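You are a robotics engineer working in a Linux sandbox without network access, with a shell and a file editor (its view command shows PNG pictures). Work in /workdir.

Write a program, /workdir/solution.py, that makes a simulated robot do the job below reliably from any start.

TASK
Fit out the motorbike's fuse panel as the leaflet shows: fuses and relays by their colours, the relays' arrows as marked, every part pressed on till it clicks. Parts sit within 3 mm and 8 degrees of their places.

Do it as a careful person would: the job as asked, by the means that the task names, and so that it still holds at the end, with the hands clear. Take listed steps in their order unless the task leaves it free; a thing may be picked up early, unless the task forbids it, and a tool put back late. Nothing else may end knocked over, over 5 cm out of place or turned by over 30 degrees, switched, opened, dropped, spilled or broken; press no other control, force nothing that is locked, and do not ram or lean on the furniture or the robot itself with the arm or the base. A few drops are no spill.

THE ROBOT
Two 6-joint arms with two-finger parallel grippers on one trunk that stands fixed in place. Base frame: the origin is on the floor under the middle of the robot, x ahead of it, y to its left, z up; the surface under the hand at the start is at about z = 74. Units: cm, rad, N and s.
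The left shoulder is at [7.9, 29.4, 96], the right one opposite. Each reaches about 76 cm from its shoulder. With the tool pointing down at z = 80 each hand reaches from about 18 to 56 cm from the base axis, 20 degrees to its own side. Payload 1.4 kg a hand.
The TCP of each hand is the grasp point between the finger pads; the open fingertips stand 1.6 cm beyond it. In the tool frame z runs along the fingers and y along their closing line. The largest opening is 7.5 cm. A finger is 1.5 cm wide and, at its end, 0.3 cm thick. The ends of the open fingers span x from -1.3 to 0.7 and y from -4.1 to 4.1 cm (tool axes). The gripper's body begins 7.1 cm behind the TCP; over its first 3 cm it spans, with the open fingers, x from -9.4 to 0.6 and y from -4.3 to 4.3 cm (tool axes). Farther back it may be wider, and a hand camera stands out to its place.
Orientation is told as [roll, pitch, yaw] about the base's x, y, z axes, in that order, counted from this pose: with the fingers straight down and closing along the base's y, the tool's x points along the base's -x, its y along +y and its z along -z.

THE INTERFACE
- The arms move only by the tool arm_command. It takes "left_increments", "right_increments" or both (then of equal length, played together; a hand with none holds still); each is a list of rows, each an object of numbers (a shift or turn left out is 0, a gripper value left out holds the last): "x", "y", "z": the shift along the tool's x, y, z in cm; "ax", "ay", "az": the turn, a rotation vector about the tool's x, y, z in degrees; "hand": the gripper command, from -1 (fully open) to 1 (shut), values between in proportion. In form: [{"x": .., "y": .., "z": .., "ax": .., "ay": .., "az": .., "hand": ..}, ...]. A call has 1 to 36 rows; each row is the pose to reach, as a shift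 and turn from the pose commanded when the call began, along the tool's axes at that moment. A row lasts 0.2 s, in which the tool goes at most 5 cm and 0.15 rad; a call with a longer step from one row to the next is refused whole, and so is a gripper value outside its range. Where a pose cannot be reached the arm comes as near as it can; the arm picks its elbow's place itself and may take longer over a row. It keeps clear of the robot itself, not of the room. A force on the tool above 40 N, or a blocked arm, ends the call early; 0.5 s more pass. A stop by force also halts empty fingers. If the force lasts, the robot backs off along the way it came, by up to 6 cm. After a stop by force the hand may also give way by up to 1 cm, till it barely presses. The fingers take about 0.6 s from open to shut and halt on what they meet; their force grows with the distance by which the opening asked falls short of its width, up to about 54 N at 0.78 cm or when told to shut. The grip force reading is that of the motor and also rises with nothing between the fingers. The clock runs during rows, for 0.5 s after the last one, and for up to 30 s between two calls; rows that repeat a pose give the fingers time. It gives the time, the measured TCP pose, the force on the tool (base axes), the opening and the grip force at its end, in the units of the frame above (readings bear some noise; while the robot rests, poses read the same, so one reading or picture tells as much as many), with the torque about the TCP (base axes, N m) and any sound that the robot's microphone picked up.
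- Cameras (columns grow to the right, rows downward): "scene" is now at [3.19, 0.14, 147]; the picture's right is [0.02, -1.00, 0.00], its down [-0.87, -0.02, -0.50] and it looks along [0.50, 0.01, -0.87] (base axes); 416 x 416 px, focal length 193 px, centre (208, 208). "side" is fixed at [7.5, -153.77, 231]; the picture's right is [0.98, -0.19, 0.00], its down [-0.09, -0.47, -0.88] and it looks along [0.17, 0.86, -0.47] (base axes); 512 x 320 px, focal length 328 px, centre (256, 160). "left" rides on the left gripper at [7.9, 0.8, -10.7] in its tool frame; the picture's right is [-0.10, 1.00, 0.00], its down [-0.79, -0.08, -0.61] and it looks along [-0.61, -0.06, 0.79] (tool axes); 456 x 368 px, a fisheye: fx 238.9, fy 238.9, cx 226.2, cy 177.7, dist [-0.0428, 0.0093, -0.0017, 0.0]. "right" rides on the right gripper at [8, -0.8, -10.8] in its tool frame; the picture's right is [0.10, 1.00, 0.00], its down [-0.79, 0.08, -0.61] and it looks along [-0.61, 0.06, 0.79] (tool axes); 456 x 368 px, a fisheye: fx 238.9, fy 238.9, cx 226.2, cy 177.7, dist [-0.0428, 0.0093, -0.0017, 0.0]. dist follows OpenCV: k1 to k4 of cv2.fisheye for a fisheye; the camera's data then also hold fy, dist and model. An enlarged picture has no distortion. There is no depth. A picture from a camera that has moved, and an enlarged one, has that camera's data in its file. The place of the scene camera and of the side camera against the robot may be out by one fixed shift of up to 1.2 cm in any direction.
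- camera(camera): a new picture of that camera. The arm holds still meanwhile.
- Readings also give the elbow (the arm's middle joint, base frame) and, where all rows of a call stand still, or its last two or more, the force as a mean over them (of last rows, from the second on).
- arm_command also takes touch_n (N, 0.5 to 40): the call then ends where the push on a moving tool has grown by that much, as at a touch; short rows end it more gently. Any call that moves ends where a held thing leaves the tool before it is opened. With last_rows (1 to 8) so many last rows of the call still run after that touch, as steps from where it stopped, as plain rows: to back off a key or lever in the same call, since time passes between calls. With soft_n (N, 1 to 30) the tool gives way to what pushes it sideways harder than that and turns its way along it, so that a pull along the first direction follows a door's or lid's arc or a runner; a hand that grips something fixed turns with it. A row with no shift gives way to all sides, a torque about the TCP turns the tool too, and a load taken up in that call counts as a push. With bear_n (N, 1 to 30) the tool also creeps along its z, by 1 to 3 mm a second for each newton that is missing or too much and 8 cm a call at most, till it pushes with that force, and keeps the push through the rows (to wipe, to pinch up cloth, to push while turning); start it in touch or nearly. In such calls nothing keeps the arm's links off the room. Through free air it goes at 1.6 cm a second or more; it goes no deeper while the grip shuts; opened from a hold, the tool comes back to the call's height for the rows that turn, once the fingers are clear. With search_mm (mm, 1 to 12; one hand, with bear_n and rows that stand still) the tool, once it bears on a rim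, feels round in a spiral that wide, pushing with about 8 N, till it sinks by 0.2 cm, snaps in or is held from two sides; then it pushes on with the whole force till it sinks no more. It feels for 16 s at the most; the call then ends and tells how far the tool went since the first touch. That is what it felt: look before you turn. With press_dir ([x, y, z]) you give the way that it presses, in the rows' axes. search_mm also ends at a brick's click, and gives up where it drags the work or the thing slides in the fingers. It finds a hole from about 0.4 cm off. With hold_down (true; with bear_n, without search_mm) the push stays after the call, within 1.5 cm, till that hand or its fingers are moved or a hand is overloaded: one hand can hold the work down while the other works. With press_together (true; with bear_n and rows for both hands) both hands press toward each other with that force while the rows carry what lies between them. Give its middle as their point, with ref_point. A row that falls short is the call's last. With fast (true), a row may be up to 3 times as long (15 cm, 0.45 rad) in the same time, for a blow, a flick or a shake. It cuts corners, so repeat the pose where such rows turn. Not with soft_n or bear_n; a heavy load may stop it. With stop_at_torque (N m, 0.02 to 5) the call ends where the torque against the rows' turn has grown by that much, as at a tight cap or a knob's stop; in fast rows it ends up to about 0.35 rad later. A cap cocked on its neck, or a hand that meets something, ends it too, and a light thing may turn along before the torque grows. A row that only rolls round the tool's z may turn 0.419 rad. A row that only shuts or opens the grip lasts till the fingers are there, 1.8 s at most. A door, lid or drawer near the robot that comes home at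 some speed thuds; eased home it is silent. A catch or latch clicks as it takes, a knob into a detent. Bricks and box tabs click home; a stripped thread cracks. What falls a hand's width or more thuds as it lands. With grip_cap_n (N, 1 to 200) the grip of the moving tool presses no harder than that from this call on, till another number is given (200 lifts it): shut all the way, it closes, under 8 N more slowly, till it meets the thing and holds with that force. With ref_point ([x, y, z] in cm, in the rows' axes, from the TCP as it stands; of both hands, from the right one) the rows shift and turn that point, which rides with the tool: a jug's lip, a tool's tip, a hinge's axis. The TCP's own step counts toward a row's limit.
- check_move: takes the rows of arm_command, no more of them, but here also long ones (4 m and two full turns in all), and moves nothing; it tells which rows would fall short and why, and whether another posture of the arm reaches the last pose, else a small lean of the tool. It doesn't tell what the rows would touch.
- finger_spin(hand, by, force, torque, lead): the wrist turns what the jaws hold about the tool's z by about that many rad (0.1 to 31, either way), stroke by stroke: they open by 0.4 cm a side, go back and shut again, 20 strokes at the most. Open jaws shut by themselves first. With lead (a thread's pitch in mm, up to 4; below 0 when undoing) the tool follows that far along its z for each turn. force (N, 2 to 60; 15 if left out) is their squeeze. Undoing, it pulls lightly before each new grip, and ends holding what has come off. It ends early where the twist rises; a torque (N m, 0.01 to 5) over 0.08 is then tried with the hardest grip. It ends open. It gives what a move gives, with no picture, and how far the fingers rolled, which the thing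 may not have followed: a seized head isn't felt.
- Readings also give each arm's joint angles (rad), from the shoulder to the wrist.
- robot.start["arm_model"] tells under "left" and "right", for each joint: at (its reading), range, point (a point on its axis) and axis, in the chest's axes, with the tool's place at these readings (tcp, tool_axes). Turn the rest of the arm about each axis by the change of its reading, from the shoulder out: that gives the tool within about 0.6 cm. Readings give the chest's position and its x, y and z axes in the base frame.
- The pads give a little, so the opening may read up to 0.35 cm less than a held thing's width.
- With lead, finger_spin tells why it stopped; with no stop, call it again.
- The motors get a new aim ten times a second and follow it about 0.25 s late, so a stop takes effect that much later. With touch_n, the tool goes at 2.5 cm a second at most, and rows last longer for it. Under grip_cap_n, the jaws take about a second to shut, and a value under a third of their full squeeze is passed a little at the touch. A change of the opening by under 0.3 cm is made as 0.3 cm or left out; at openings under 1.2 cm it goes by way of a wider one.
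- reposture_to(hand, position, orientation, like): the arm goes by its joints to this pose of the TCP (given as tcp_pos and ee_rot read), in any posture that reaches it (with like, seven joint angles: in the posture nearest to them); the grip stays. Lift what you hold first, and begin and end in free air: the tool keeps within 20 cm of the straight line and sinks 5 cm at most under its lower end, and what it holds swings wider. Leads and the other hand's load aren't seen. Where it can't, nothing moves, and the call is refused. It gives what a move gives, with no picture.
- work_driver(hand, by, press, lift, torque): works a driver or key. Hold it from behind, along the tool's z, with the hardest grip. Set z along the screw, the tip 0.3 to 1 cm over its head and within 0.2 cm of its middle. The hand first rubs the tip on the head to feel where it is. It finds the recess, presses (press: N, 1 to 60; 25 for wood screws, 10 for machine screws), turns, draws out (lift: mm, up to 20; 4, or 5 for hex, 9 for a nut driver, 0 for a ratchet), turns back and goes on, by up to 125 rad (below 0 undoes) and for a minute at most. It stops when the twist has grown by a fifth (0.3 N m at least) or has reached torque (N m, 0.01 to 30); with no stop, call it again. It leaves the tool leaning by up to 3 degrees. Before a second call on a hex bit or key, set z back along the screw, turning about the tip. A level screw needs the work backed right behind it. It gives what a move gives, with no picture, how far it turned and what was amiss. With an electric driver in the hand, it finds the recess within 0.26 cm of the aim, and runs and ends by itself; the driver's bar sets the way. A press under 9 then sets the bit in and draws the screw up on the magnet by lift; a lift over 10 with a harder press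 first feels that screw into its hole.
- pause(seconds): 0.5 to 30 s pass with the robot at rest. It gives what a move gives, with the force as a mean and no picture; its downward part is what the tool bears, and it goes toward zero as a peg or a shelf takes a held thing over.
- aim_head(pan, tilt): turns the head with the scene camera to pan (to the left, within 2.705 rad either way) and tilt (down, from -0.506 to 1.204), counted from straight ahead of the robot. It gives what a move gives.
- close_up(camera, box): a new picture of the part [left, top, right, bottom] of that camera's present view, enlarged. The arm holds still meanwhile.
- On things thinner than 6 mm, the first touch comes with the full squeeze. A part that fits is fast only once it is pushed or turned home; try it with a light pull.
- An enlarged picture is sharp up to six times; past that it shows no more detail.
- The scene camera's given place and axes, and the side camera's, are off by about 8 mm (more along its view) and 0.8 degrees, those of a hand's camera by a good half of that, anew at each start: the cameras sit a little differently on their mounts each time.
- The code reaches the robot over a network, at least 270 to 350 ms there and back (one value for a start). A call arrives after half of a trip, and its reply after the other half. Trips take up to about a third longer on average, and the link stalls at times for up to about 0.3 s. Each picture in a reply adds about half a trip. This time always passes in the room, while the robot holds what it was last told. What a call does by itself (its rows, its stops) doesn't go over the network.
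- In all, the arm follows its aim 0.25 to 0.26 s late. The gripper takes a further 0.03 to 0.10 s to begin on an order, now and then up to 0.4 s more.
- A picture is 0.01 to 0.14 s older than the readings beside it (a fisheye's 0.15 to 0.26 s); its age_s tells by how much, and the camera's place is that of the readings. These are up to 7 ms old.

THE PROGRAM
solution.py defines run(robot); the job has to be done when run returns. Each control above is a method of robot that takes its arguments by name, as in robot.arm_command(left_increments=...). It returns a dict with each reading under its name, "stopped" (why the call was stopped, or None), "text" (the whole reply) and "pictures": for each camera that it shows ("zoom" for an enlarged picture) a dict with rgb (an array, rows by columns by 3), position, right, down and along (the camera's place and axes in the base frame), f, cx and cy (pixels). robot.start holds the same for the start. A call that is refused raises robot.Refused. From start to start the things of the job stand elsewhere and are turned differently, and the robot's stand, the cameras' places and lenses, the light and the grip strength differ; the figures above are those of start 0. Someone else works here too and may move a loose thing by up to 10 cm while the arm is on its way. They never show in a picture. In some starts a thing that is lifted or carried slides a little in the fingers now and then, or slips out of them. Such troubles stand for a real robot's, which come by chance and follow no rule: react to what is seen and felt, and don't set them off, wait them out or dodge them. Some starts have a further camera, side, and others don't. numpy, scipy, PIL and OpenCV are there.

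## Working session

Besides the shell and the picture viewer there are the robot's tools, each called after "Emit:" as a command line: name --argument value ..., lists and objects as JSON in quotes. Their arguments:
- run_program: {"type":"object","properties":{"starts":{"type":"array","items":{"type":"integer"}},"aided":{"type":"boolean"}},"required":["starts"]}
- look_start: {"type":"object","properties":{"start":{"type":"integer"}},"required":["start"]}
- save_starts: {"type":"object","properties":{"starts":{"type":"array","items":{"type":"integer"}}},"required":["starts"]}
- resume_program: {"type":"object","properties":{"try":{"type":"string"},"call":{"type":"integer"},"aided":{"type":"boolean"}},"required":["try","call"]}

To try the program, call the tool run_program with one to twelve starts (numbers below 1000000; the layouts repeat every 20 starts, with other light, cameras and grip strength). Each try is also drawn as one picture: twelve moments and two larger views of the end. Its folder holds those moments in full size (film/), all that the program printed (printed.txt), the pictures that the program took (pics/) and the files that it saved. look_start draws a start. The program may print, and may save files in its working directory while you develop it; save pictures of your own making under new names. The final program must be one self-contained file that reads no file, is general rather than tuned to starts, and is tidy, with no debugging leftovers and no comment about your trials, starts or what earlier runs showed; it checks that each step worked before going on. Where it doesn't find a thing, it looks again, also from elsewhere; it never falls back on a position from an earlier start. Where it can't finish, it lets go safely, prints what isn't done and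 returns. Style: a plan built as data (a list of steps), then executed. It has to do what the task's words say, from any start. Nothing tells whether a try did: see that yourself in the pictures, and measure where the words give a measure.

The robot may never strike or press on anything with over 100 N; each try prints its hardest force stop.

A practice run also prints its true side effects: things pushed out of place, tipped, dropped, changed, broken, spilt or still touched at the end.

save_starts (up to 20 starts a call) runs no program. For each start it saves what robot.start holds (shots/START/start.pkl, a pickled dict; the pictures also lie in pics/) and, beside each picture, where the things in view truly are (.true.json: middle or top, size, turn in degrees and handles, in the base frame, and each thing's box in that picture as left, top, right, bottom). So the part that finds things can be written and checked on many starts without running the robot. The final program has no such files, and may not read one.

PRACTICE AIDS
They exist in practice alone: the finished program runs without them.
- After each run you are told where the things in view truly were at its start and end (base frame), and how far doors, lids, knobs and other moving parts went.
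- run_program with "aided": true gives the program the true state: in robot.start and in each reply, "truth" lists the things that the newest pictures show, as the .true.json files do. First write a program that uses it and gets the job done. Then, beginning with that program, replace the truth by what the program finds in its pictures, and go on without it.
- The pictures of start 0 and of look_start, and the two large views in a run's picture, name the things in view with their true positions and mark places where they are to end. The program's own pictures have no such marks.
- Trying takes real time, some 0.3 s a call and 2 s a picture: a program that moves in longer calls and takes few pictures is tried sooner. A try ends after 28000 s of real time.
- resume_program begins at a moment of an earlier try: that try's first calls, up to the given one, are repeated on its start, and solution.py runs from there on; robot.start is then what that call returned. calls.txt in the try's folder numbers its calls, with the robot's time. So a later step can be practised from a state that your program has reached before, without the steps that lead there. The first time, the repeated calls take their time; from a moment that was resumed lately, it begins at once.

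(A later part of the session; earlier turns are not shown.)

```bash
cd /workdir && cat src/d_models.py src/e_arm.py
```

```text
# ---------------------------------------------------------------- the panel, the parts and the gripper

TOP = 3.42
RELAY_Y = {'white': 7.03, 'blue': 0.41}
FUSE_Y = {'yellow': 0.64, 'green': 3.04, 'red': 5.44, 'blue': 7.84}
FLASHER_AT, IGNITION_AT, BLOCK_AT = (3.61, -6.39, TOP), (-3.6, -6.41, TOP), (-3.605, 4.235, TOP)
BLOCK_HEIGHT = 0.806


def panel_shape():
    solids = [box((0, 0, 0.3), (15.54, 23.4, 0.6), 'dark', weight=0.5),
              box((0, 0, TOP / 2 + 0.3), (12.9, 19.94, TOP - 0.6), 'dark', weight=0.3),
              prism(SQUARE * (1.385, 5.106), 0, BLOCK_HEIGHT, 'grey', BLOCK_AT)]
    for colour, y in RELAY_Y.items():
        solids += collar(SQUARE * 1.753, SQUARE * 1.466, 1.25, colour, (3.6, y, TOP))
        solids.append(prism([(0.63, 0), (1.55, -0.58), (1.55, 0.58)], 0, 0.01, 'white', (0, y, TOP)))
    solids += collar(circle(1.84, 20), circle(1.64, 20), 1.36, 'grey', FLASHER_AT)
    solids += collar(SQUARE * (0.944, 1.642), SQUARE * (0.694, 1.369), 1.25, 'red', IGNITION_AT)
    for colour, y in FUSE_Y.items():
        solids.append(box((-1.366, y, TOP), (0.72, 1.62, 0.02), colour))
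        solids.append(box((BLOCK_AT[0], y, TOP + BLOCK_HEIGHT), (1.74, 0.38, 0.01), 'black'))
    return Shape(solids)


def blade(at, axes, width, length, paint):
    w = width / 2
    outline = [(-w, 0), (-w, 0.13 - length), (0.13 - w, -length), (w - 0.13, -length), (w, 0.13 - length), (w, 0)]
    return prism(outline, -0.04, 0.04, paint, at, axes, weight=0.7)


def relay_shape(colour):
    blades = [((0.85, 0, 0), 'yzx'), ((-0.815, 0, 0), 'xzy'), ((0, 0.85, 0), 'xzy'), ((0, -0.85, 0), 'xzy')]
    return Shape([box((0, 0, 1.65), (2.8, 2.8, 2.7), colour, radius=0.08),
                  box((0, 0, 0.15), (2.86, 2.86, 0.3), 'black'),
                  prism(ARROW, 3.0, 3.01, 'white' if colour == 'blue' else 'black')]
                 + [blade(at, axes, 0.635, 1.12, 'brass') for at, axes in blades])


def fuse_shape(colour):
    return Shape([box((0, 0, 0.54), (1.85, 0.5, 1.08), colour, radius=0.04),
                  box((0, 0, 1.165), (1.91, 0.54, 0.17), colour, radius=0.03)]
                 + [blade((x, 0, 0), 'xzy', 0.52, 0.65, 'metal') for x in (-0.467, 0.467)])


def flasher_shape():
    rings = [level(circle(r), z) for r, z in ((1.39, 0), (1.5, 0.11), (1.5, 3.44), (1.39, 3.55))]
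    return Shape([loft(rings[i], rings[i + 1], 'metal') for i in (1, 0, 2)]
                 + [blade((0, y, 0), 'xzy', 0.63, 1.1, 'brass') for y in (-0.49, 0.49)])


def ignition_shape():
    return Shape([box((0, 0, 1.8), (2.42, 5.6, 3.6), 'red', radius=0.15),
                  box((0, 0, -0.61), (1.22, 2.64, 1.22), 'white', radius=0.08)]
                 + [box((x, 0, 1.86), (0.02, 4.44, 1.83), 'white') for x in (-1.21, 1.21)])


def lid_shape():
    return Shape([box((0, 0, 1.2), (3.45, 10.9, 2.4), 'metal', weight=0.6)]
                 + [box((x, 0, 2.4), (0.9, 3.0, 0.02), 'grey', weight=2) for x in (-1.2, 1.2)])


ARROW = np.array([(-0.85, 0), (0.5, -0.9), (0.5, 0.9)])
PANEL = panel_shape()

# A finger's sections along the tool's z: z, x from, x to, and its inner and outer face beyond half the opening.
FINGER = np.array([(1.3, -0.48, 0.7, -0.054, 0.232), (-1.28, -2.7, 0.766, 0.016, 0.65),
                   (-4.1, -5.15, 0.8, 0.193, 1.805), (-6.3, -9.3, 0.8, 0.2, 2.1)])
TIP = FINGER[0, 0]


def fingers_shape(width, play=0.0):
    """The fingers at an opening, or the room that they sweep as each opens by play."""
    solids = []
    for side in (1, -1):
        rings = np.array([[(x, side * (width / 2 + y), z) for x, y in ((a, i), (b, i), (b, o + play), (a, o + play))]
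                          for z, a, b, i, o in FINGER])
        root = rings[2:] + np.array([(-0.3, -0.1, 0.3), (0.1, -0.1, 0.3), (0.1, 0.1, 0.3), (-0.3, 0.1, 0.3)]) * (1, side, 1)
        solids += [loft(*rings[k:k + 2], 'dark', radius=0.04) for k in (0, 1)] + [loft(*root, 'hidden', weight=0)]
    return Shape(solids)


def finger_section(z):
    return (np.interp(-z, -FINGER[:, 0], FINGER[:, k]) for k in range(1, 5))


def hand_balls(width, play=0.0, spare=0.0):
    """Rows of x, y, z and radius that stand for the gripper: points on its fingers and balls in its body."""
    levels = TIP - np.array([0, 0.25, 0.5, 0.8, 1.1, 1.5, 2, 2.6, 3.3, 4, 4.7, 5.4, 6.5, 7.6])
    points = [(x, side * (width / 2 + y), z, 0) for z, a, b, inner, outer in zip(levels, *finger_section(levels))
              for side in (1, -1) for y, count in ((inner, 2 + (z == TIP)), (outer + play, 3 + (z < -1)))
              for x in np.linspace(a, b, count)]
    return np.vstack([points, WRIST_BALLS + (0, 0, 0, spare)])


WRIST = Shape([box((-4.35, 0, -8.5), (10.3, 10, 4), 'hidden'), box((9.1, 0, -12.3), (3.2, 4.6, 3.2), 'hidden'),
               prism(circle(3.2, 8), -20, -10, 'hidden', (-4.4, 0, 0)), box((3.5, 0, -13.5), (10, 3, 2), 'hidden')])
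WRIST_BALLS = np.array([(x, y, z, 1.2) for x in np.linspace(-8.5, -0.2, 4) for y in (-4, -1.3, 1.3, 4) for z in (-7.5, -9.6)]
                       + [(-4.4, 0, z, 3.4) for z in (-12.5, -16.6)] + [(x, 0, -13.5, 1.5) for x in (1, 3.5, 6)]
                       + [(9.1, y, -12.3, 1.9) for y in (-0.9, 0.9)])


# ---------------------------------------------------------------- the arms

AXES = np.array([EZ, EY, EY, EY, -EX, EZ])
LINKS = np.array([(2, 0, 0), (0, 0, 26.4), (0, 0, 25.2243), (0, 0, 7.4), (0, 0, 0), (4.4, 0, 16.63)])
LIMITS = np.array([(-2, 2), (-1.54, 2.06), (0.15, 2.8), (-1.296, 1.776), (-1.536, 1.536), (-2.06, 2.06)])
MASSES = ((1, 1.2, (0, 0, 13)), (2, 1.0, (0, 0, 12.6)), (3, 0.45, (0, 0, 3.7)), (4, 0.4, (0, 0, 0)), (6, 0.6, (-4, 0, -9)))
LIMBS = [(1, Shape([box((0, 0, 13), (10, 10, 36), 'hidden')])), (2, Shape([box((-2, 0, 12), (12, 9, 32), 'hidden')])),
         (3, Shape([box((0, 0, 4), (8, 8, 14), 'hidden')]))]
LIMB_BALLS = [(2, (-2, 0, z), 5.5) for z in (0, 6, 12, 18, 24)] + [(3, (0, 0, z), 4.2) for z in (1, 6)]
OPENING = 7.5
DOWN = pose(np.diag([-1, 1, -1]))


def frames(q):
    """The frames of the six joints and of the tool, in the shoulder's frame."""
    T, out = np.eye(4), []
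    for i in range(6):
        out.append(T @ pose(rot(q[..., i, None] * AXES[i])))
        T = out[-1] @ shift(LINKS[i])
    return np.stack(out + [T], -3)


def joints(T):
    """The joint angles for a pose of the tool in the shoulder's frame. The elbow's is 0 beyond reach."""
    wrist = apply(T, -LINKS[5])
    swing = np.arctan2(wrist[..., 1], wrist[..., 0])
    R = rot(-swing[..., None] * EZ) @ T[..., :3, :3]
    pitch = np.arctan2(R[..., 0, 2], R[..., 2, 2]) % (2 * np.pi)
    x, y = (np.cos(pitch) * R[..., 0, k] - np.sin(pitch) * R[..., 2, k] for k in (0, 1))
    upper, lower, short = LINKS[1:4, 2]
    out, up = norm(wrist[..., :2], axis=-1) - LINKS[0, 0] - short * np.sin(pitch), wrist[..., 2] - short * np.cos(pitch)
    elbow = np.arccos(np.clip((out ** 2 + up ** 2 - upper ** 2 - lower ** 2) / (2 * upper * lower), -1, 1))
    lift = np.arctan2(out, up) - np.arctan2(lower * np.sin(elbow), upper + lower * np.cos(elbow))
    return np.stack([swing, lift, elbow, pitch - lift - elbow, np.arcsin(np.clip(R[..., 1, 2], -1, 1)),
                     np.arctan2(-y, x)], -1)


def leeway(q):
    return np.minimum(q - LIMITS[:, 0], LIMITS[:, 1] - q).min(-1)


def torques(F, link, point, force):
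    """What a force (N) at a point on one of the frames does to each joint (N m)."""
    axes = (F[..., :6, :3, :3] @ AXES[..., None])[..., 0]
    lever = apply(F[..., link, :, :], point)[..., None, :] - F[..., :6, :3, 3]
    return (np.cross(lever, force) * axes).sum(-1) * (np.arange(6) <= link) / 100


def loads(q):
    F = frames(q)
    return sum(torques(F, link, point, -9.8 * mass * EZ) for link, mass, point in MASSES)


def aimed(yaw=0, lean=0, toward=0):
    """Fingers down and turned by yaw, then leaning so that they point toward a compass direction (degrees)."""
    yaw, lean, toward = np.broadcast_arrays(yaw, lean, toward)
    return turn(EZ, toward) @ turn(-EY, lean) @ turn(EZ, yaw - toward) @ DOWN


def camera_pose(picture):
    axes = np.array([picture[k] for k in ('right', 'down', 'along')]).T
    return pose(Rotation.from_matrix(axes).as_matrix(), picture['position'])


class Link:
    """The robot's controls and its newest readings."""

    def __init__(self, robot):
        self.robot, self.readings = robot, robot.start

    def call(self, control, **arguments):
        try:
            reply = getattr(self.robot, control)(**arguments)
        except self.robot.Refused as refusal:
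            raise Trouble(f'{control} was refused: {refusal}') from None
        if 'left_tcp_pos' in reply:
            self.readings = reply
        return reply

    def close_up(self, camera, centre, half):
        size = np.array(self.robot.start['pictures'][camera]['rgb'].shape[1::-1])
        half = min(half, size.min() / 2)
        centre = np.clip(centre, half, size - half)
        corners = [int(round(v)) for v in (*(centre - half), *(centre + half))]
        return self.call('close_up', camera=camera, box=corners)['pictures']['zoom']


class Arm:
    """An arm whose readings are turned into true poses by errors that it learns from its sightings of the panel.

    The errors are a shift and turn of the shoulder, an offset and a sag for each joint, and a shift and turn of
    the tool. The tool's frame is that of the fingers as its camera sees them.
    """

    DOUBT = np.r_[[2.0] * 3, [0.06] * 3, [0.025] * 6, [0.008] * 6, [0.6] * 3, [0.02] * 3]

    def __init__(self, link, name):
        self.link, self.name, self.side = link, name, 1 if name == 'left' else -1
        self.shoulder = shift(np.add(link.readings['chest position'], (6, 30 * self.side, 0)))
        self.lens = link.readings['pictures'][name]
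        self.mount = self.eye = inv(self.shoulder @ self.read) @ camera_pose(self.lens)
        self.base, self.errors, self.sightings = self.shoulder, np.zeros(24), []
        self.gains, self.held = 1.0, None

    def reading(self, what):
        return self.link.readings[f'{self.name}_{what}']

    @property
    def read(self):
        R = Rotation.from_euler('xyz', self.reading('ee_rot')).as_matrix()
        return inv(self.shoulder) @ pose(R, self.reading('tcp_pos')) @ DOWN

    @property
    def q(self):
        return joints(self.read)

    @property
    def width(self):
        return self.reading('gripper_width')

    @property
    def pose(self):
        return self.frames(self.q)[6]

    def frames(self, q, errors=None):
        e = self.errors if errors is None else errors
        F = self.base @ twist(e[:6]) @ frames(q + e[6:12] + e[12:18] * loads(q))
        F[..., 6, :, :] = F[..., 6, :, :] @ twist(e[18:])
        return F

    def reach(self, T):
        """The readings of the joints at true poses of the tool, and how far they keep from their limits."""
        e = self.errors
        true = joints(inv(self.base @ twist(e[:6])) @ T @ inv(twist(e[18:])))
        q = true - e[6:12] - e[12:18] * loads(true)
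        return q, np.minimum(leeway(q), true[..., 2] - LIMITS[2, 0])

    def learn(self, view, fit):
        """Take in a fit of the panel and work out the errors anew."""
        seen = inv(view.camera) @ fit.T
        cov = inv(fit.info) + spread(0.05, 0.15, inv(seen) @ inv(self.eye))
        self.sightings.append((self.q, self.eye @ seen, np.linalg.cholesky(inv(cov)).T))
        q, seen, weight = (np.array(column) for column in zip(*self.sightings))

        def misfit(e):
            off = untwist(self.frames(q, e)[:, 6] @ seen)
            return np.r_[(weight @ off[..., None]).ravel(), e / self.DOUBT]

        self.errors = least_squares(misfit, self.errors, x_scale=self.DOUBT, loss='soft_l1', f_scale=3, max_nfev=12).x

    def things(self, q=None):
        """The arm's solids, as they may hide other things or stand in their way."""
        F = self.frames(self.q if q is None else q)
        return [(fingers_shape(self.width), F[6]), (WRIST, F[6])] + [(shape, F[k]) for k, shape in LIMBS]

    def room(self, q, things, balls=None):
        """The gap between the arm and the things; the gripper counts as it is now unless its balls are given."""
        if balls is None:
            load = apply(self.held.belief.T, self.held.corners) if self.held else np.zeros((0, 3))
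            balls = np.vstack([hand_balls(self.width), level(load, 0)])
        F = self.frames(q)
        limbs = np.stack([apply(F[..., k, :, :], point) for k, point, _ in LIMB_BALLS], -2)
        points = np.concatenate([apply(F[..., 6, :, :], balls[:, :3]), limbs], -2)
        return clearance(points, np.r_[balls[:, 3], [r for *_, r in LIMB_BALLS]], things)

    def play(self, steps, **options):
        """Send steps, each a pose in the frame of the tool as commanded."""
        values = untwist(np.array(steps)) * np.repeat([1, 180 / np.pi], 3)
        rows = [dict(zip(('x', 'y', 'z', 'ax', 'ay', 'az'), row)) for row in values.tolist()]
        return self.link.call('arm_command', **{self.name + '_increments': rows}, **options)

    def follow(self, path, pace=3.5):
        """Go through a list of joint angles, starting and ending gently."""
        fine = np.vstack([np.linspace(a, b, 30) for a, b in zip(path, path[1:])])
        T = frames(fine)[:, 6]
        d = untwist(inv(T[:-1]) @ T[1:])
        rows = np.r_[0, np.cumsum(np.maximum(norm(d[:, :3], axis=1) / pace, norm(d[:, 3:], axis=1) / 0.125) + 1e-9)]
        speed = np.minimum(np.minimum(np.arange(1, int(rows[-1]) + 5), np.arange(int(rows[-1]) + 4, 0, -1)) / 3, 1)
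        at = np.r_[0, np.cumsum(speed)] / speed.sum() * rows[-1]
        T = frames(np.array([np.interp(at, rows, column) for column in fine.T]).T)[:, 6]
        for i in range(0, len(T) - 1, 36):
            if self.play(inv(T[i]) @ T[i + 1:i + 37])['stopped']:
                raise Trouble(f'the {self.name} arm was stopped on its way')

    def route(self, q, things):
        """A list of joint angles that leads to q clear of the things."""
        ends = np.array([self.q, q])
        need = min(2.0, *(self.room(ends, things) - 0.15)) - 0.05
        lifted, margin = self.reach(shift(7 * EZ) @ self.frames(ends)[:, 6])
        a, b = np.where(margin[:, None] > 0, lifted, ends - (0, 0.15, 0, 0, 0, 0))
        noise = np.random.default_rng(0).normal(size=(80, 6)) * np.linspace(0.1, 0.7, 80)[:, None]
        middles = [m for m in (a + b) / 2 + noise - (0, 0.15, 0, 0, 0, 0) if leeway(m) > 0.05]
        for via in [[], [a], [b], [a, b]] + [way for m in middles for way in ([m], [a, m, b])]:
            path = [ends[0], *via, q]
            fine = np.vstack([np.linspace(s, t, 3 + int(np.abs(s - t).max() / 0.04)) for s, t in zip(path, path[1:])])
            if self.room(fine, things).min() > need:
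                return path
        raise Trouble(f'the {self.name} arm finds no clear way')

    def slide(self, T, pace=1.5, **options):
        """Move the tool straight to a true pose."""
        x = untwist(inv(frames(self.reach(self.pose)[0])[6]) @ frames(self.reach(T)[0])[6])
        n = min(int(max(norm(x[:3]) / pace, norm(x[3:]) / 0.08)) + 1, 35)
        return self.play(twist(x * np.minimum(np.arange(1, n + 2) / n, 1)[:, None]), **options)

    def settle(self, T, within=0.05, about=(0, 0, 0), tries=5):
        """Correct the tool's pose until a point of the tool is where it should be."""
        for _ in range(tries):
            off = norm(apply(self.pose, about) - apply(T, about))
            if off < within and degrees_between(self.pose, T) < 0.4 + 4 * within:
                break
            self.slide(T)

    def grip(self, width, **options):
        row = {'hand': float(np.clip(1 - 2 * width / OPENING, -1, 1))}
        return self.link.call('arm_command', **{self.name + '_increments': [row]}, **options)

    def view(self, X, half, things=()):
        """A close-up of what lies within half (cm) of a point."""
        x = apply(inv(self.pose @ self.eye), X)
        angle = np.arctan2(norm(x[:2]), x[2])
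        radius = self.lens['f'] * angle * np.polyval([*self.lens['dist'][::-1], 1], angle ** 2)
        centre = np.array([self.lens['cx'], self.lens['cy']]) + radius * unit(x[:2])
        picture = self.link.close_up(self.name, centre, max(self.lens['f'] * np.arctan(half / norm(x)), 30))
        view = View(picture, self.pose @ self.eye, self.gains)
        view.screens = self.things()[:2] + list(things)
        return view

    def standpoints(self, X, distance, turns, above=0.3):
        """Poses of the tool, turned as given, from which its camera sees a point above the fingers."""
        sight = apply(self.eye, distance * unit((0, -above, 1)))
        return shift(X) @ turns @ shift(-sight)
```

```bash
cd /workdir && cat src/f_parts.py src/g_bench.py
```

```text
# ---------------------------------------------------------------- the parts and the ways to hold them

class Grasps:
    """Poses of the tool in a part's frame, each with its opening and a cost that grows as the hold gets weaker.

    A pair of faces is given by the turn that brings the closing line across it, the width between the faces,
    their breadth and their height.
    """

    def __init__(self, faces):
        poses, widths, costs, leans = [], [], [], []
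        lean, depth, aside = (a.ravel() for a in np.meshgrid(np.arange(-180, 180, 15), (0.35, 0.5, 0.7, 0.92),
                                                             np.linspace(-0.3, 0.3, 5)))
        c, s = np.abs(np.cos(np.radians(lean))), np.abs(np.sin(np.radians(lean)))
        for yaw, width, breadth, height in faces:
            reach = max(breadth, width * (breadth < 0.5))
            tip = np.c_[aside * (c * breadth + s * height) - FINGER[0, 1:3].mean(), 0 * c,
                        (depth - 0.5) * (c * height + s * reach) - TIP]
            G = shift(height / 2 * EZ) @ aimed(lean=lean) @ shift(tip)
            face = np.array(list(itertools.product(np.linspace(-0.5, 0.5, 15) * breadth, [0], np.linspace(0, height, 15))))
            x, _, z = np.moveaxis(apply(inv(G), face), -1, 0)
            a, b, _, _ = finger_section(z)
            pad = (x > a) & (x < b) & (z < TIP) & (z > TIP - 2.6)
            share = pad / np.maximum(pad.sum(1, keepdims=True), 1)
            centre = share @ face
            strength = (share * norm(face - centre[:, None], axis=2)).sum(1)
            good = strength > 0.45 * strength.max()
            for flip in (0, 180):
                poses += list(turn(EZ, yaw + flip) @ G[good])
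                costs += list(np.log(strength.max() / strength[good]) + 0.4 * np.abs(centre[good, 0]))
                widths += [width] * good.sum()
                leans += list(lean[good])
        self.poses, self.widths, self.costs, self.leans = (np.array(v) for v in (poses, widths, costs, leans))


class Part:
    """A part with its seat on the panel, and what is believed about its pose.

    The belief is told in the world while the part lies or sits, and in the tool's frame while a hand holds it.
    The entry is how far the part goes down from first meeting its socket.
    """

    def __init__(self, name, shape, paint, seat, entry, twins, rests, grasps):
        self.name, self.shape, self.paint, self.seat, self.entry = name, shape, paint, shift(seat), entry
        self.twins, self.grasps = turn(EZ, np.arange(twins) * 360 / twins), grasps
        self.rests = np.array([pose(Rotation.align_vectors([-EZ], [down])[0].as_matrix()) for down in rests])
        self.corners = shape.points[::2 if len(shape.points) > 100 else 1]
        self.belief, self.hand, self.seated = None, None, False
        self.arrow = np.zeros(4) if twins == 1 else None

    @property
    def pose(self):
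        return self.hand.pose @ self.belief.T if self.hand else self.belief.T

    @property
    def middle(self):
        return apply(self.pose, self.shape.middle)

    def lying(self, X, yaws, rests=None):
        """Poses of the part around a point, resting in each of its ways."""
        turns = turn(EZ, np.asarray(yaws))[:, None] @ (self.rests if rests is None else rests)
        return (shift(X) @ turns @ shift(-self.shape.middle)).reshape(-1, 4, 4)

    def agreement(self, view, T):
        """How well the colours inside the part's outline at a pose are its own, from 0 to 1."""
        rgb, solid, _ = view.patches(self.shape, T)
        if len(rgb) < 20:
            return 0.0
        paint, light = self.shape.paint[solid], rgb.mean(1)
        plain = 1 - smooth(norm(chroma(rgb), axis=1), 0.1, 0.22)
        plain *= np.select([paint == PAINT['black'], paint == PAINT['white']], [1 - smooth(light, 45, 90), smooth(light, 45, 90)], 1)
        weight = np.bincount(paint)[paint] ** -0.5
        return np.average(np.where(HUE[paint].any(1), likeness(rgb, paint), plain), weights=weight)

    def read_arrow(self, view):
        """Add what a view shows of a relay's arrow, and turn the belief the way that it most likely points."""
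        face = level(np.array(list(itertools.product(np.linspace(-1.15, 1.15, 24), repeat=2))), self.shape.high[2])
        X = apply(self.belief.T, face)
        sight = view.camera[:3, 3] - X
        u = view.project(X)
        seen = ~view.hidden(u, norm(sight, axis=1) - 0.2) & ((u > 0) & (u < view.size)).all(1)
        facing = unit(sight[0]) @ self.belief.T[:3, 2]
        if facing < 0.15 or seen.mean() < 0.4:
            return
        rgb = view.sample(u)[seen, 0]
        mark = rgb[:, 0] * (1 if self.paint == 'blue' else -1)
        turns = turn(EZ, np.arange(4) * 90)
        x, y, _ = np.moveaxis(apply(inv(turns), face[seen]), -1, 0)
        inside = (x < ARROW[1, 0]) & (np.abs(y) < ARROW[2, 1] * (x - ARROW[0, 0]) / (ARROW[1, 0] - ARROW[0, 0]))
        inside = inside - inside.mean(1, keepdims=True)
        match = unit(inside) @ (mark - mark.mean()) / np.hypot(norm(mark - mark.mean()), 3 * len(mark) ** 0.5)
        self.arrow += match * smooth(match.max(), 0.4, 0.7) * seen.mean()
        best = self.arrow.argmax()
        log('arrow', facing, seen.mean(), match, self.arrow)  # dbg
        self.belief, self.arrow = self.belief.moved(right=turns[best]), np.roll(self.arrow, -best)

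    @property
    def arrow_known(self):
        return self.arrow is None or self.arrow[0] - self.arrow[1:].max() > 0.12


def make_parts():
    relay = Grasps([(0, 2.8, 2.8, 3.0), (90, 2.8, 2.8, 3.0)])
    fuse = Grasps([(0, 0.5, 1.85, 1.25), (90, 1.87, 0.5, 1.25)])
    parts = [Part(f'{colour} relay', relay_shape(colour), colour, (3.6, y, TOP), 1.25, 1,
                  [EX, EY, -EX, -EY, -EZ, EZ], relay) for colour, y in RELAY_Y.items()]
    parts += [Part(f'{colour} fuse', fuse_shape(colour), colour, (BLOCK_AT[0], y, TOP + BLOCK_HEIGHT), 0.65, 2,
                   [EY, EX, -EZ, EZ], fuse) for colour, y in FUSE_Y.items()]
    parts += [Part('flasher can', flasher_shape(), 'metal', FLASHER_AT, 1.36, 2, [*level(circle(1, 8)[:4], 0), -EZ, EZ],
                   Grasps([(yaw, 3.0, 0.4, 3.5) for yaw in range(0, 180, 30)])),
              Part('ignition unit', ignition_shape(), 'red', IGNITION_AT + 1.25 * EZ, 1.22, 2, [EX, EY, -EZ, EZ],
                   Grasps([(0, 5.6, 2.4, 3.6), (90, 2.42, 5.6, 3.6)])),
              Part('lid', lid_shape(), 'metal', BLOCK_AT, 2.1, 2, [-EZ], Grasps([(90, 3.45, 6, 2.4)]))]
    return {part.name: part for part in parts}


# ---------------------------------------------------------------- the bench as the cameras find it

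TABLE_HEIGHT = 74
TABLE = Shape([box((0, 0, -10), (300, 300, 20), 'hidden')])
SHELF = Shape([box((4.5, 0, 84.5), (25, 88, 5), 'hidden'), box((-2, 0, 120), (14, 14, 66), 'hidden')])


def balance(view, T):
    """The gains that make the panel's white and grey fittings neutral."""
    rgb, solid, _ = view.patches(PANEL, T, 120)
    grey = np.median(rgb[np.isin(PANEL.paint[solid], (PAINT['grey'], PAINT['white']))], 0)
    return grey.mean() / grey


class Bench:
    """Knows where the robot, the panel and the loose things are."""

    def __init__(self, robot):
        self.link = Link(robot)
        self.arms = [Arm(self.link, 'left'), Arm(self.link, 'right')]
        self.parts = make_parts()
        self.ground = [(TABLE, shift((TABLE_HEIGHT + 10) * EZ)), (SHELF, np.eye(4))]
        self.clutter, self.head, self.lens, self.gains = [], None, None, 1.0

    def other(self, arm):
        return self.arms[arm is self.arms[0]]

    def things(self, arm=None, but=None):
        """What an arm has to keep clear of, or with no arm named all that is on the table."""
        parts = [p for p in self.parts.values() if p.belief and p is not but and (not p.hand or arm and p.hand is not arm)]
        return (self.ground + self.clutter + [(p.shape, p.pose) for p in parts]
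                + (self.other(arm).things() if arm else []))

    def go(self, arm, T):
        """Take a hand to a pose by a clear way."""
        q, margin = arm.reach(T)
        if margin < 0:
            raise Trouble(f'the {arm.name} arm cannot reach its aim')
        arm.follow(arm.route(q, self.things(arm)), 2.5 if arm.held else 4.0)

    def park(self, *arms):
        for arm in arms:
            q = joints(shift((20, 26 * arm.side, 5)) @ aimed(50 * arm.side))
            if np.abs(arm.q - q).max() > 0.15:
                arm.follow(arm.route(q, self.things(arm)), 2.5 if arm.held else 4.0)

    def overview(self, points):
        """The head camera's view of some points, put together from close-ups."""
        X = apply(inv(self.head), points)
        u = np.clip(X[:, :2] / X[:, 2:] * self.lens['f'] + (self.lens['cx'], self.lens['cy']), 0, len(self.lens['rgb']))
        lo, hi = u.min(0), u.max(0)
        width, height = hi - lo
        count = int(np.ceil(width / height - 0.3))
        half = max(height / 2, width / count / 2) + 1
        centres = np.linspace(lo[0] + half, hi[0] - half, count) if count > 1 else [lo[0] + width / 2]
        views = [View(self.link.close_up('scene', (x, lo[1] + height / 2), half), self.head, self.gains) for x in centres]
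        whole = views[0]
        for view in views[1:]:
            scale = whole.f / view.f
            place = np.c_[np.eye(2) * scale, whole.c - view.c * scale]
            size = np.array([int(place[0, 2] + view.size[0] * scale), whole.size[1]])
            rgb = cv2.warpAffine(view.rgb, place, size.tolist(), borderMode=cv2.BORDER_REPLICATE)
            rgb[:, :whole.size[0] - 2] = whole.rgb[:, :-2]
            whole = whole.but(rgb=rgb, size=size)
        return whole

    def find_panel(self):
        """Find the panel with the head camera and make its frame the world's."""
        self.park(*self.arms)
        for pan, tilt, centre in ((0.08, 1.0, (50, 7)), (0.4, 1.0, (45, 30)), (-0.3, 1.0, (45, -18))):
            self.link.call('aim_head', pan=pan, tilt=tilt)
            self.lens = self.link.call('camera', camera='scene')['pictures']['scene']
            self.head, around = camera_pose(self.lens), shift((*centre, TABLE_HEIGHT))
            view = self.overview(apply(around, level(SQUARE * 28, 0)))
            doubt = spread((5, 5, 1.2), (1, 1, 6))
            guesses = candidates(view, PANEL, around @ turn(EZ, np.arange(-24, 25, 6)), 20, 3, 80)
            T = max((Fit(view, PANEL, T, doubt, 8) for T in guesses), key=lambda fit: fit.score).T
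            view = self.overview(apply(T, PANEL.points))
            fit = best_fit(view, PANEL, T, doubt, 1.0)
            log('panel', fit.score, deg(fit.T)); show('panel', view, (PANEL, fit.T))  # dbg
            if fit.score > 0.4:
                self.gains, world = balance(view, fit.T), inv(fit.T)
                self.head = world @ self.head
                self.ground = [(TABLE, np.eye(4)), (SHELF, world), (PANEL, np.eye(4))]
                for arm in self.arms:
                    arm.base = world @ arm.shoulder
                return
        raise Trouble('the fuse panel is not in view')

    def sight_panel(self, arm, radius):
        """Fit the panel in a picture of a hand's camera and let the arm learn from it."""
        view = arm.view(PANEL.middle, 12 + radius / 2, self.things(arm)[3:])
        doubt = spread(radius, 1.5 * radius)
        guesses = candidates(view, PANEL, turn(EZ, radius * np.array([-1.2, 0, 1.2])), radius, 2, 90) if radius > 1 else []
        fits = [Fit(view, PANEL, T, doubt, 26, spacing=9) for T in [*guesses, np.eye(4)]]
        fit = max(fits, key=lambda fit: fit.score)
        log('sight', arm.name, np.array([f.score for f in fits]), deg(fit.T)); show('sight', view, (PANEL, fit.T))  # dbg
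        if fit.score > 0.45:
            if not arm.sightings:
                arm.gains = balance(view, fit.T)
            arm.learn(view, fit)

    def sight_fingers(self, arm):
        """Find where the hand's camera sits against its fingers."""
        belief = Belief(np.eye(4), spread(0.5, 0.6, arm.mount))
        for width, radius in ((5.0, 1.2), (1.5, 0.5)):
            arm.grip(width)
            view = arm.view(apply(arm.pose, (-1.5, 0, -1)), 5).but(camera=arm.eye, screens=[])
            belief, fit = belief.after(view, fingers_shape(arm.width), radius, 0.01, 0.1)
            log('fingers', arm.name, fit.score, deg(belief.T)); show('fingers', view, (fingers_shape(arm.width), fit.T))  # dbg
            if fit.score < 0.3:
                return False
        arm.eye = inv(belief.T) @ arm.eye
        arm.errors[18:] = untwist(belief.T)
        return True

    def calibrate(self, arm):
        """Learn an arm's errors from pictures of its fingers and of the panel."""
        self.park(self.other(arm))
        rng = np.random.default_rng(1)
        turns = aimed(rng.uniform(-130, 130, 1500), rng.uniform(0, 75, 1500), rng.uniform(-180, 180, 1500))
        poses = arm.standpoints(PANEL.middle, 27, turns, 0.35)
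        q, margin = arm.reach(poses)
        q = q[(margin > 0.15) & (poses[:, 2, 3] > 13) & ((poses @ arm.eye)[:, 2, 2] < -0.55)]
        q = q[arm.room(q, [(shape, shift(4 * EZ - 3 * EX) @ T) for shape, T in self.things(arm)]) > 2.5]
        chosen = [q[np.argmax((arm.frames(q)[:, 6] @ arm.eye)[:, 2, 3])]]
        while len(chosen) < 8:
            chosen.append(q[np.argmax(norm((q[:, None] - chosen) * (2, 2, 1.5, 1, 1, 0.6), axis=2).min(1))])
        for spot in ((-12, 8 * arm.side, 16), (-16, 20, 16), (-10, -14, 18), (-16, 0, 22)):
            self.go(arm, shift(spot) @ aimed(-20 * arm.side, 15, -25 * arm.side))
            if self.sight_fingers(arm):
                break
        else:
            raise Trouble(f'the {arm.name} camera does not make out its fingers')
        while chosen:
            q = chosen.pop(np.argmin(np.abs(arm.q - chosen).max(1)) if arm.sightings else 0)
            arm.follow(arm.route(q, self.things(arm)))
            self.link.call('pause', seconds=0.5)
            self.sight_panel(arm, (5.0, 3.0, 2.0)[min(len(arm.sightings), 2)])
        if len(arm.sightings) < 5:
            raise Trouble(f'the {arm.name} camera does not make out the panel')
```

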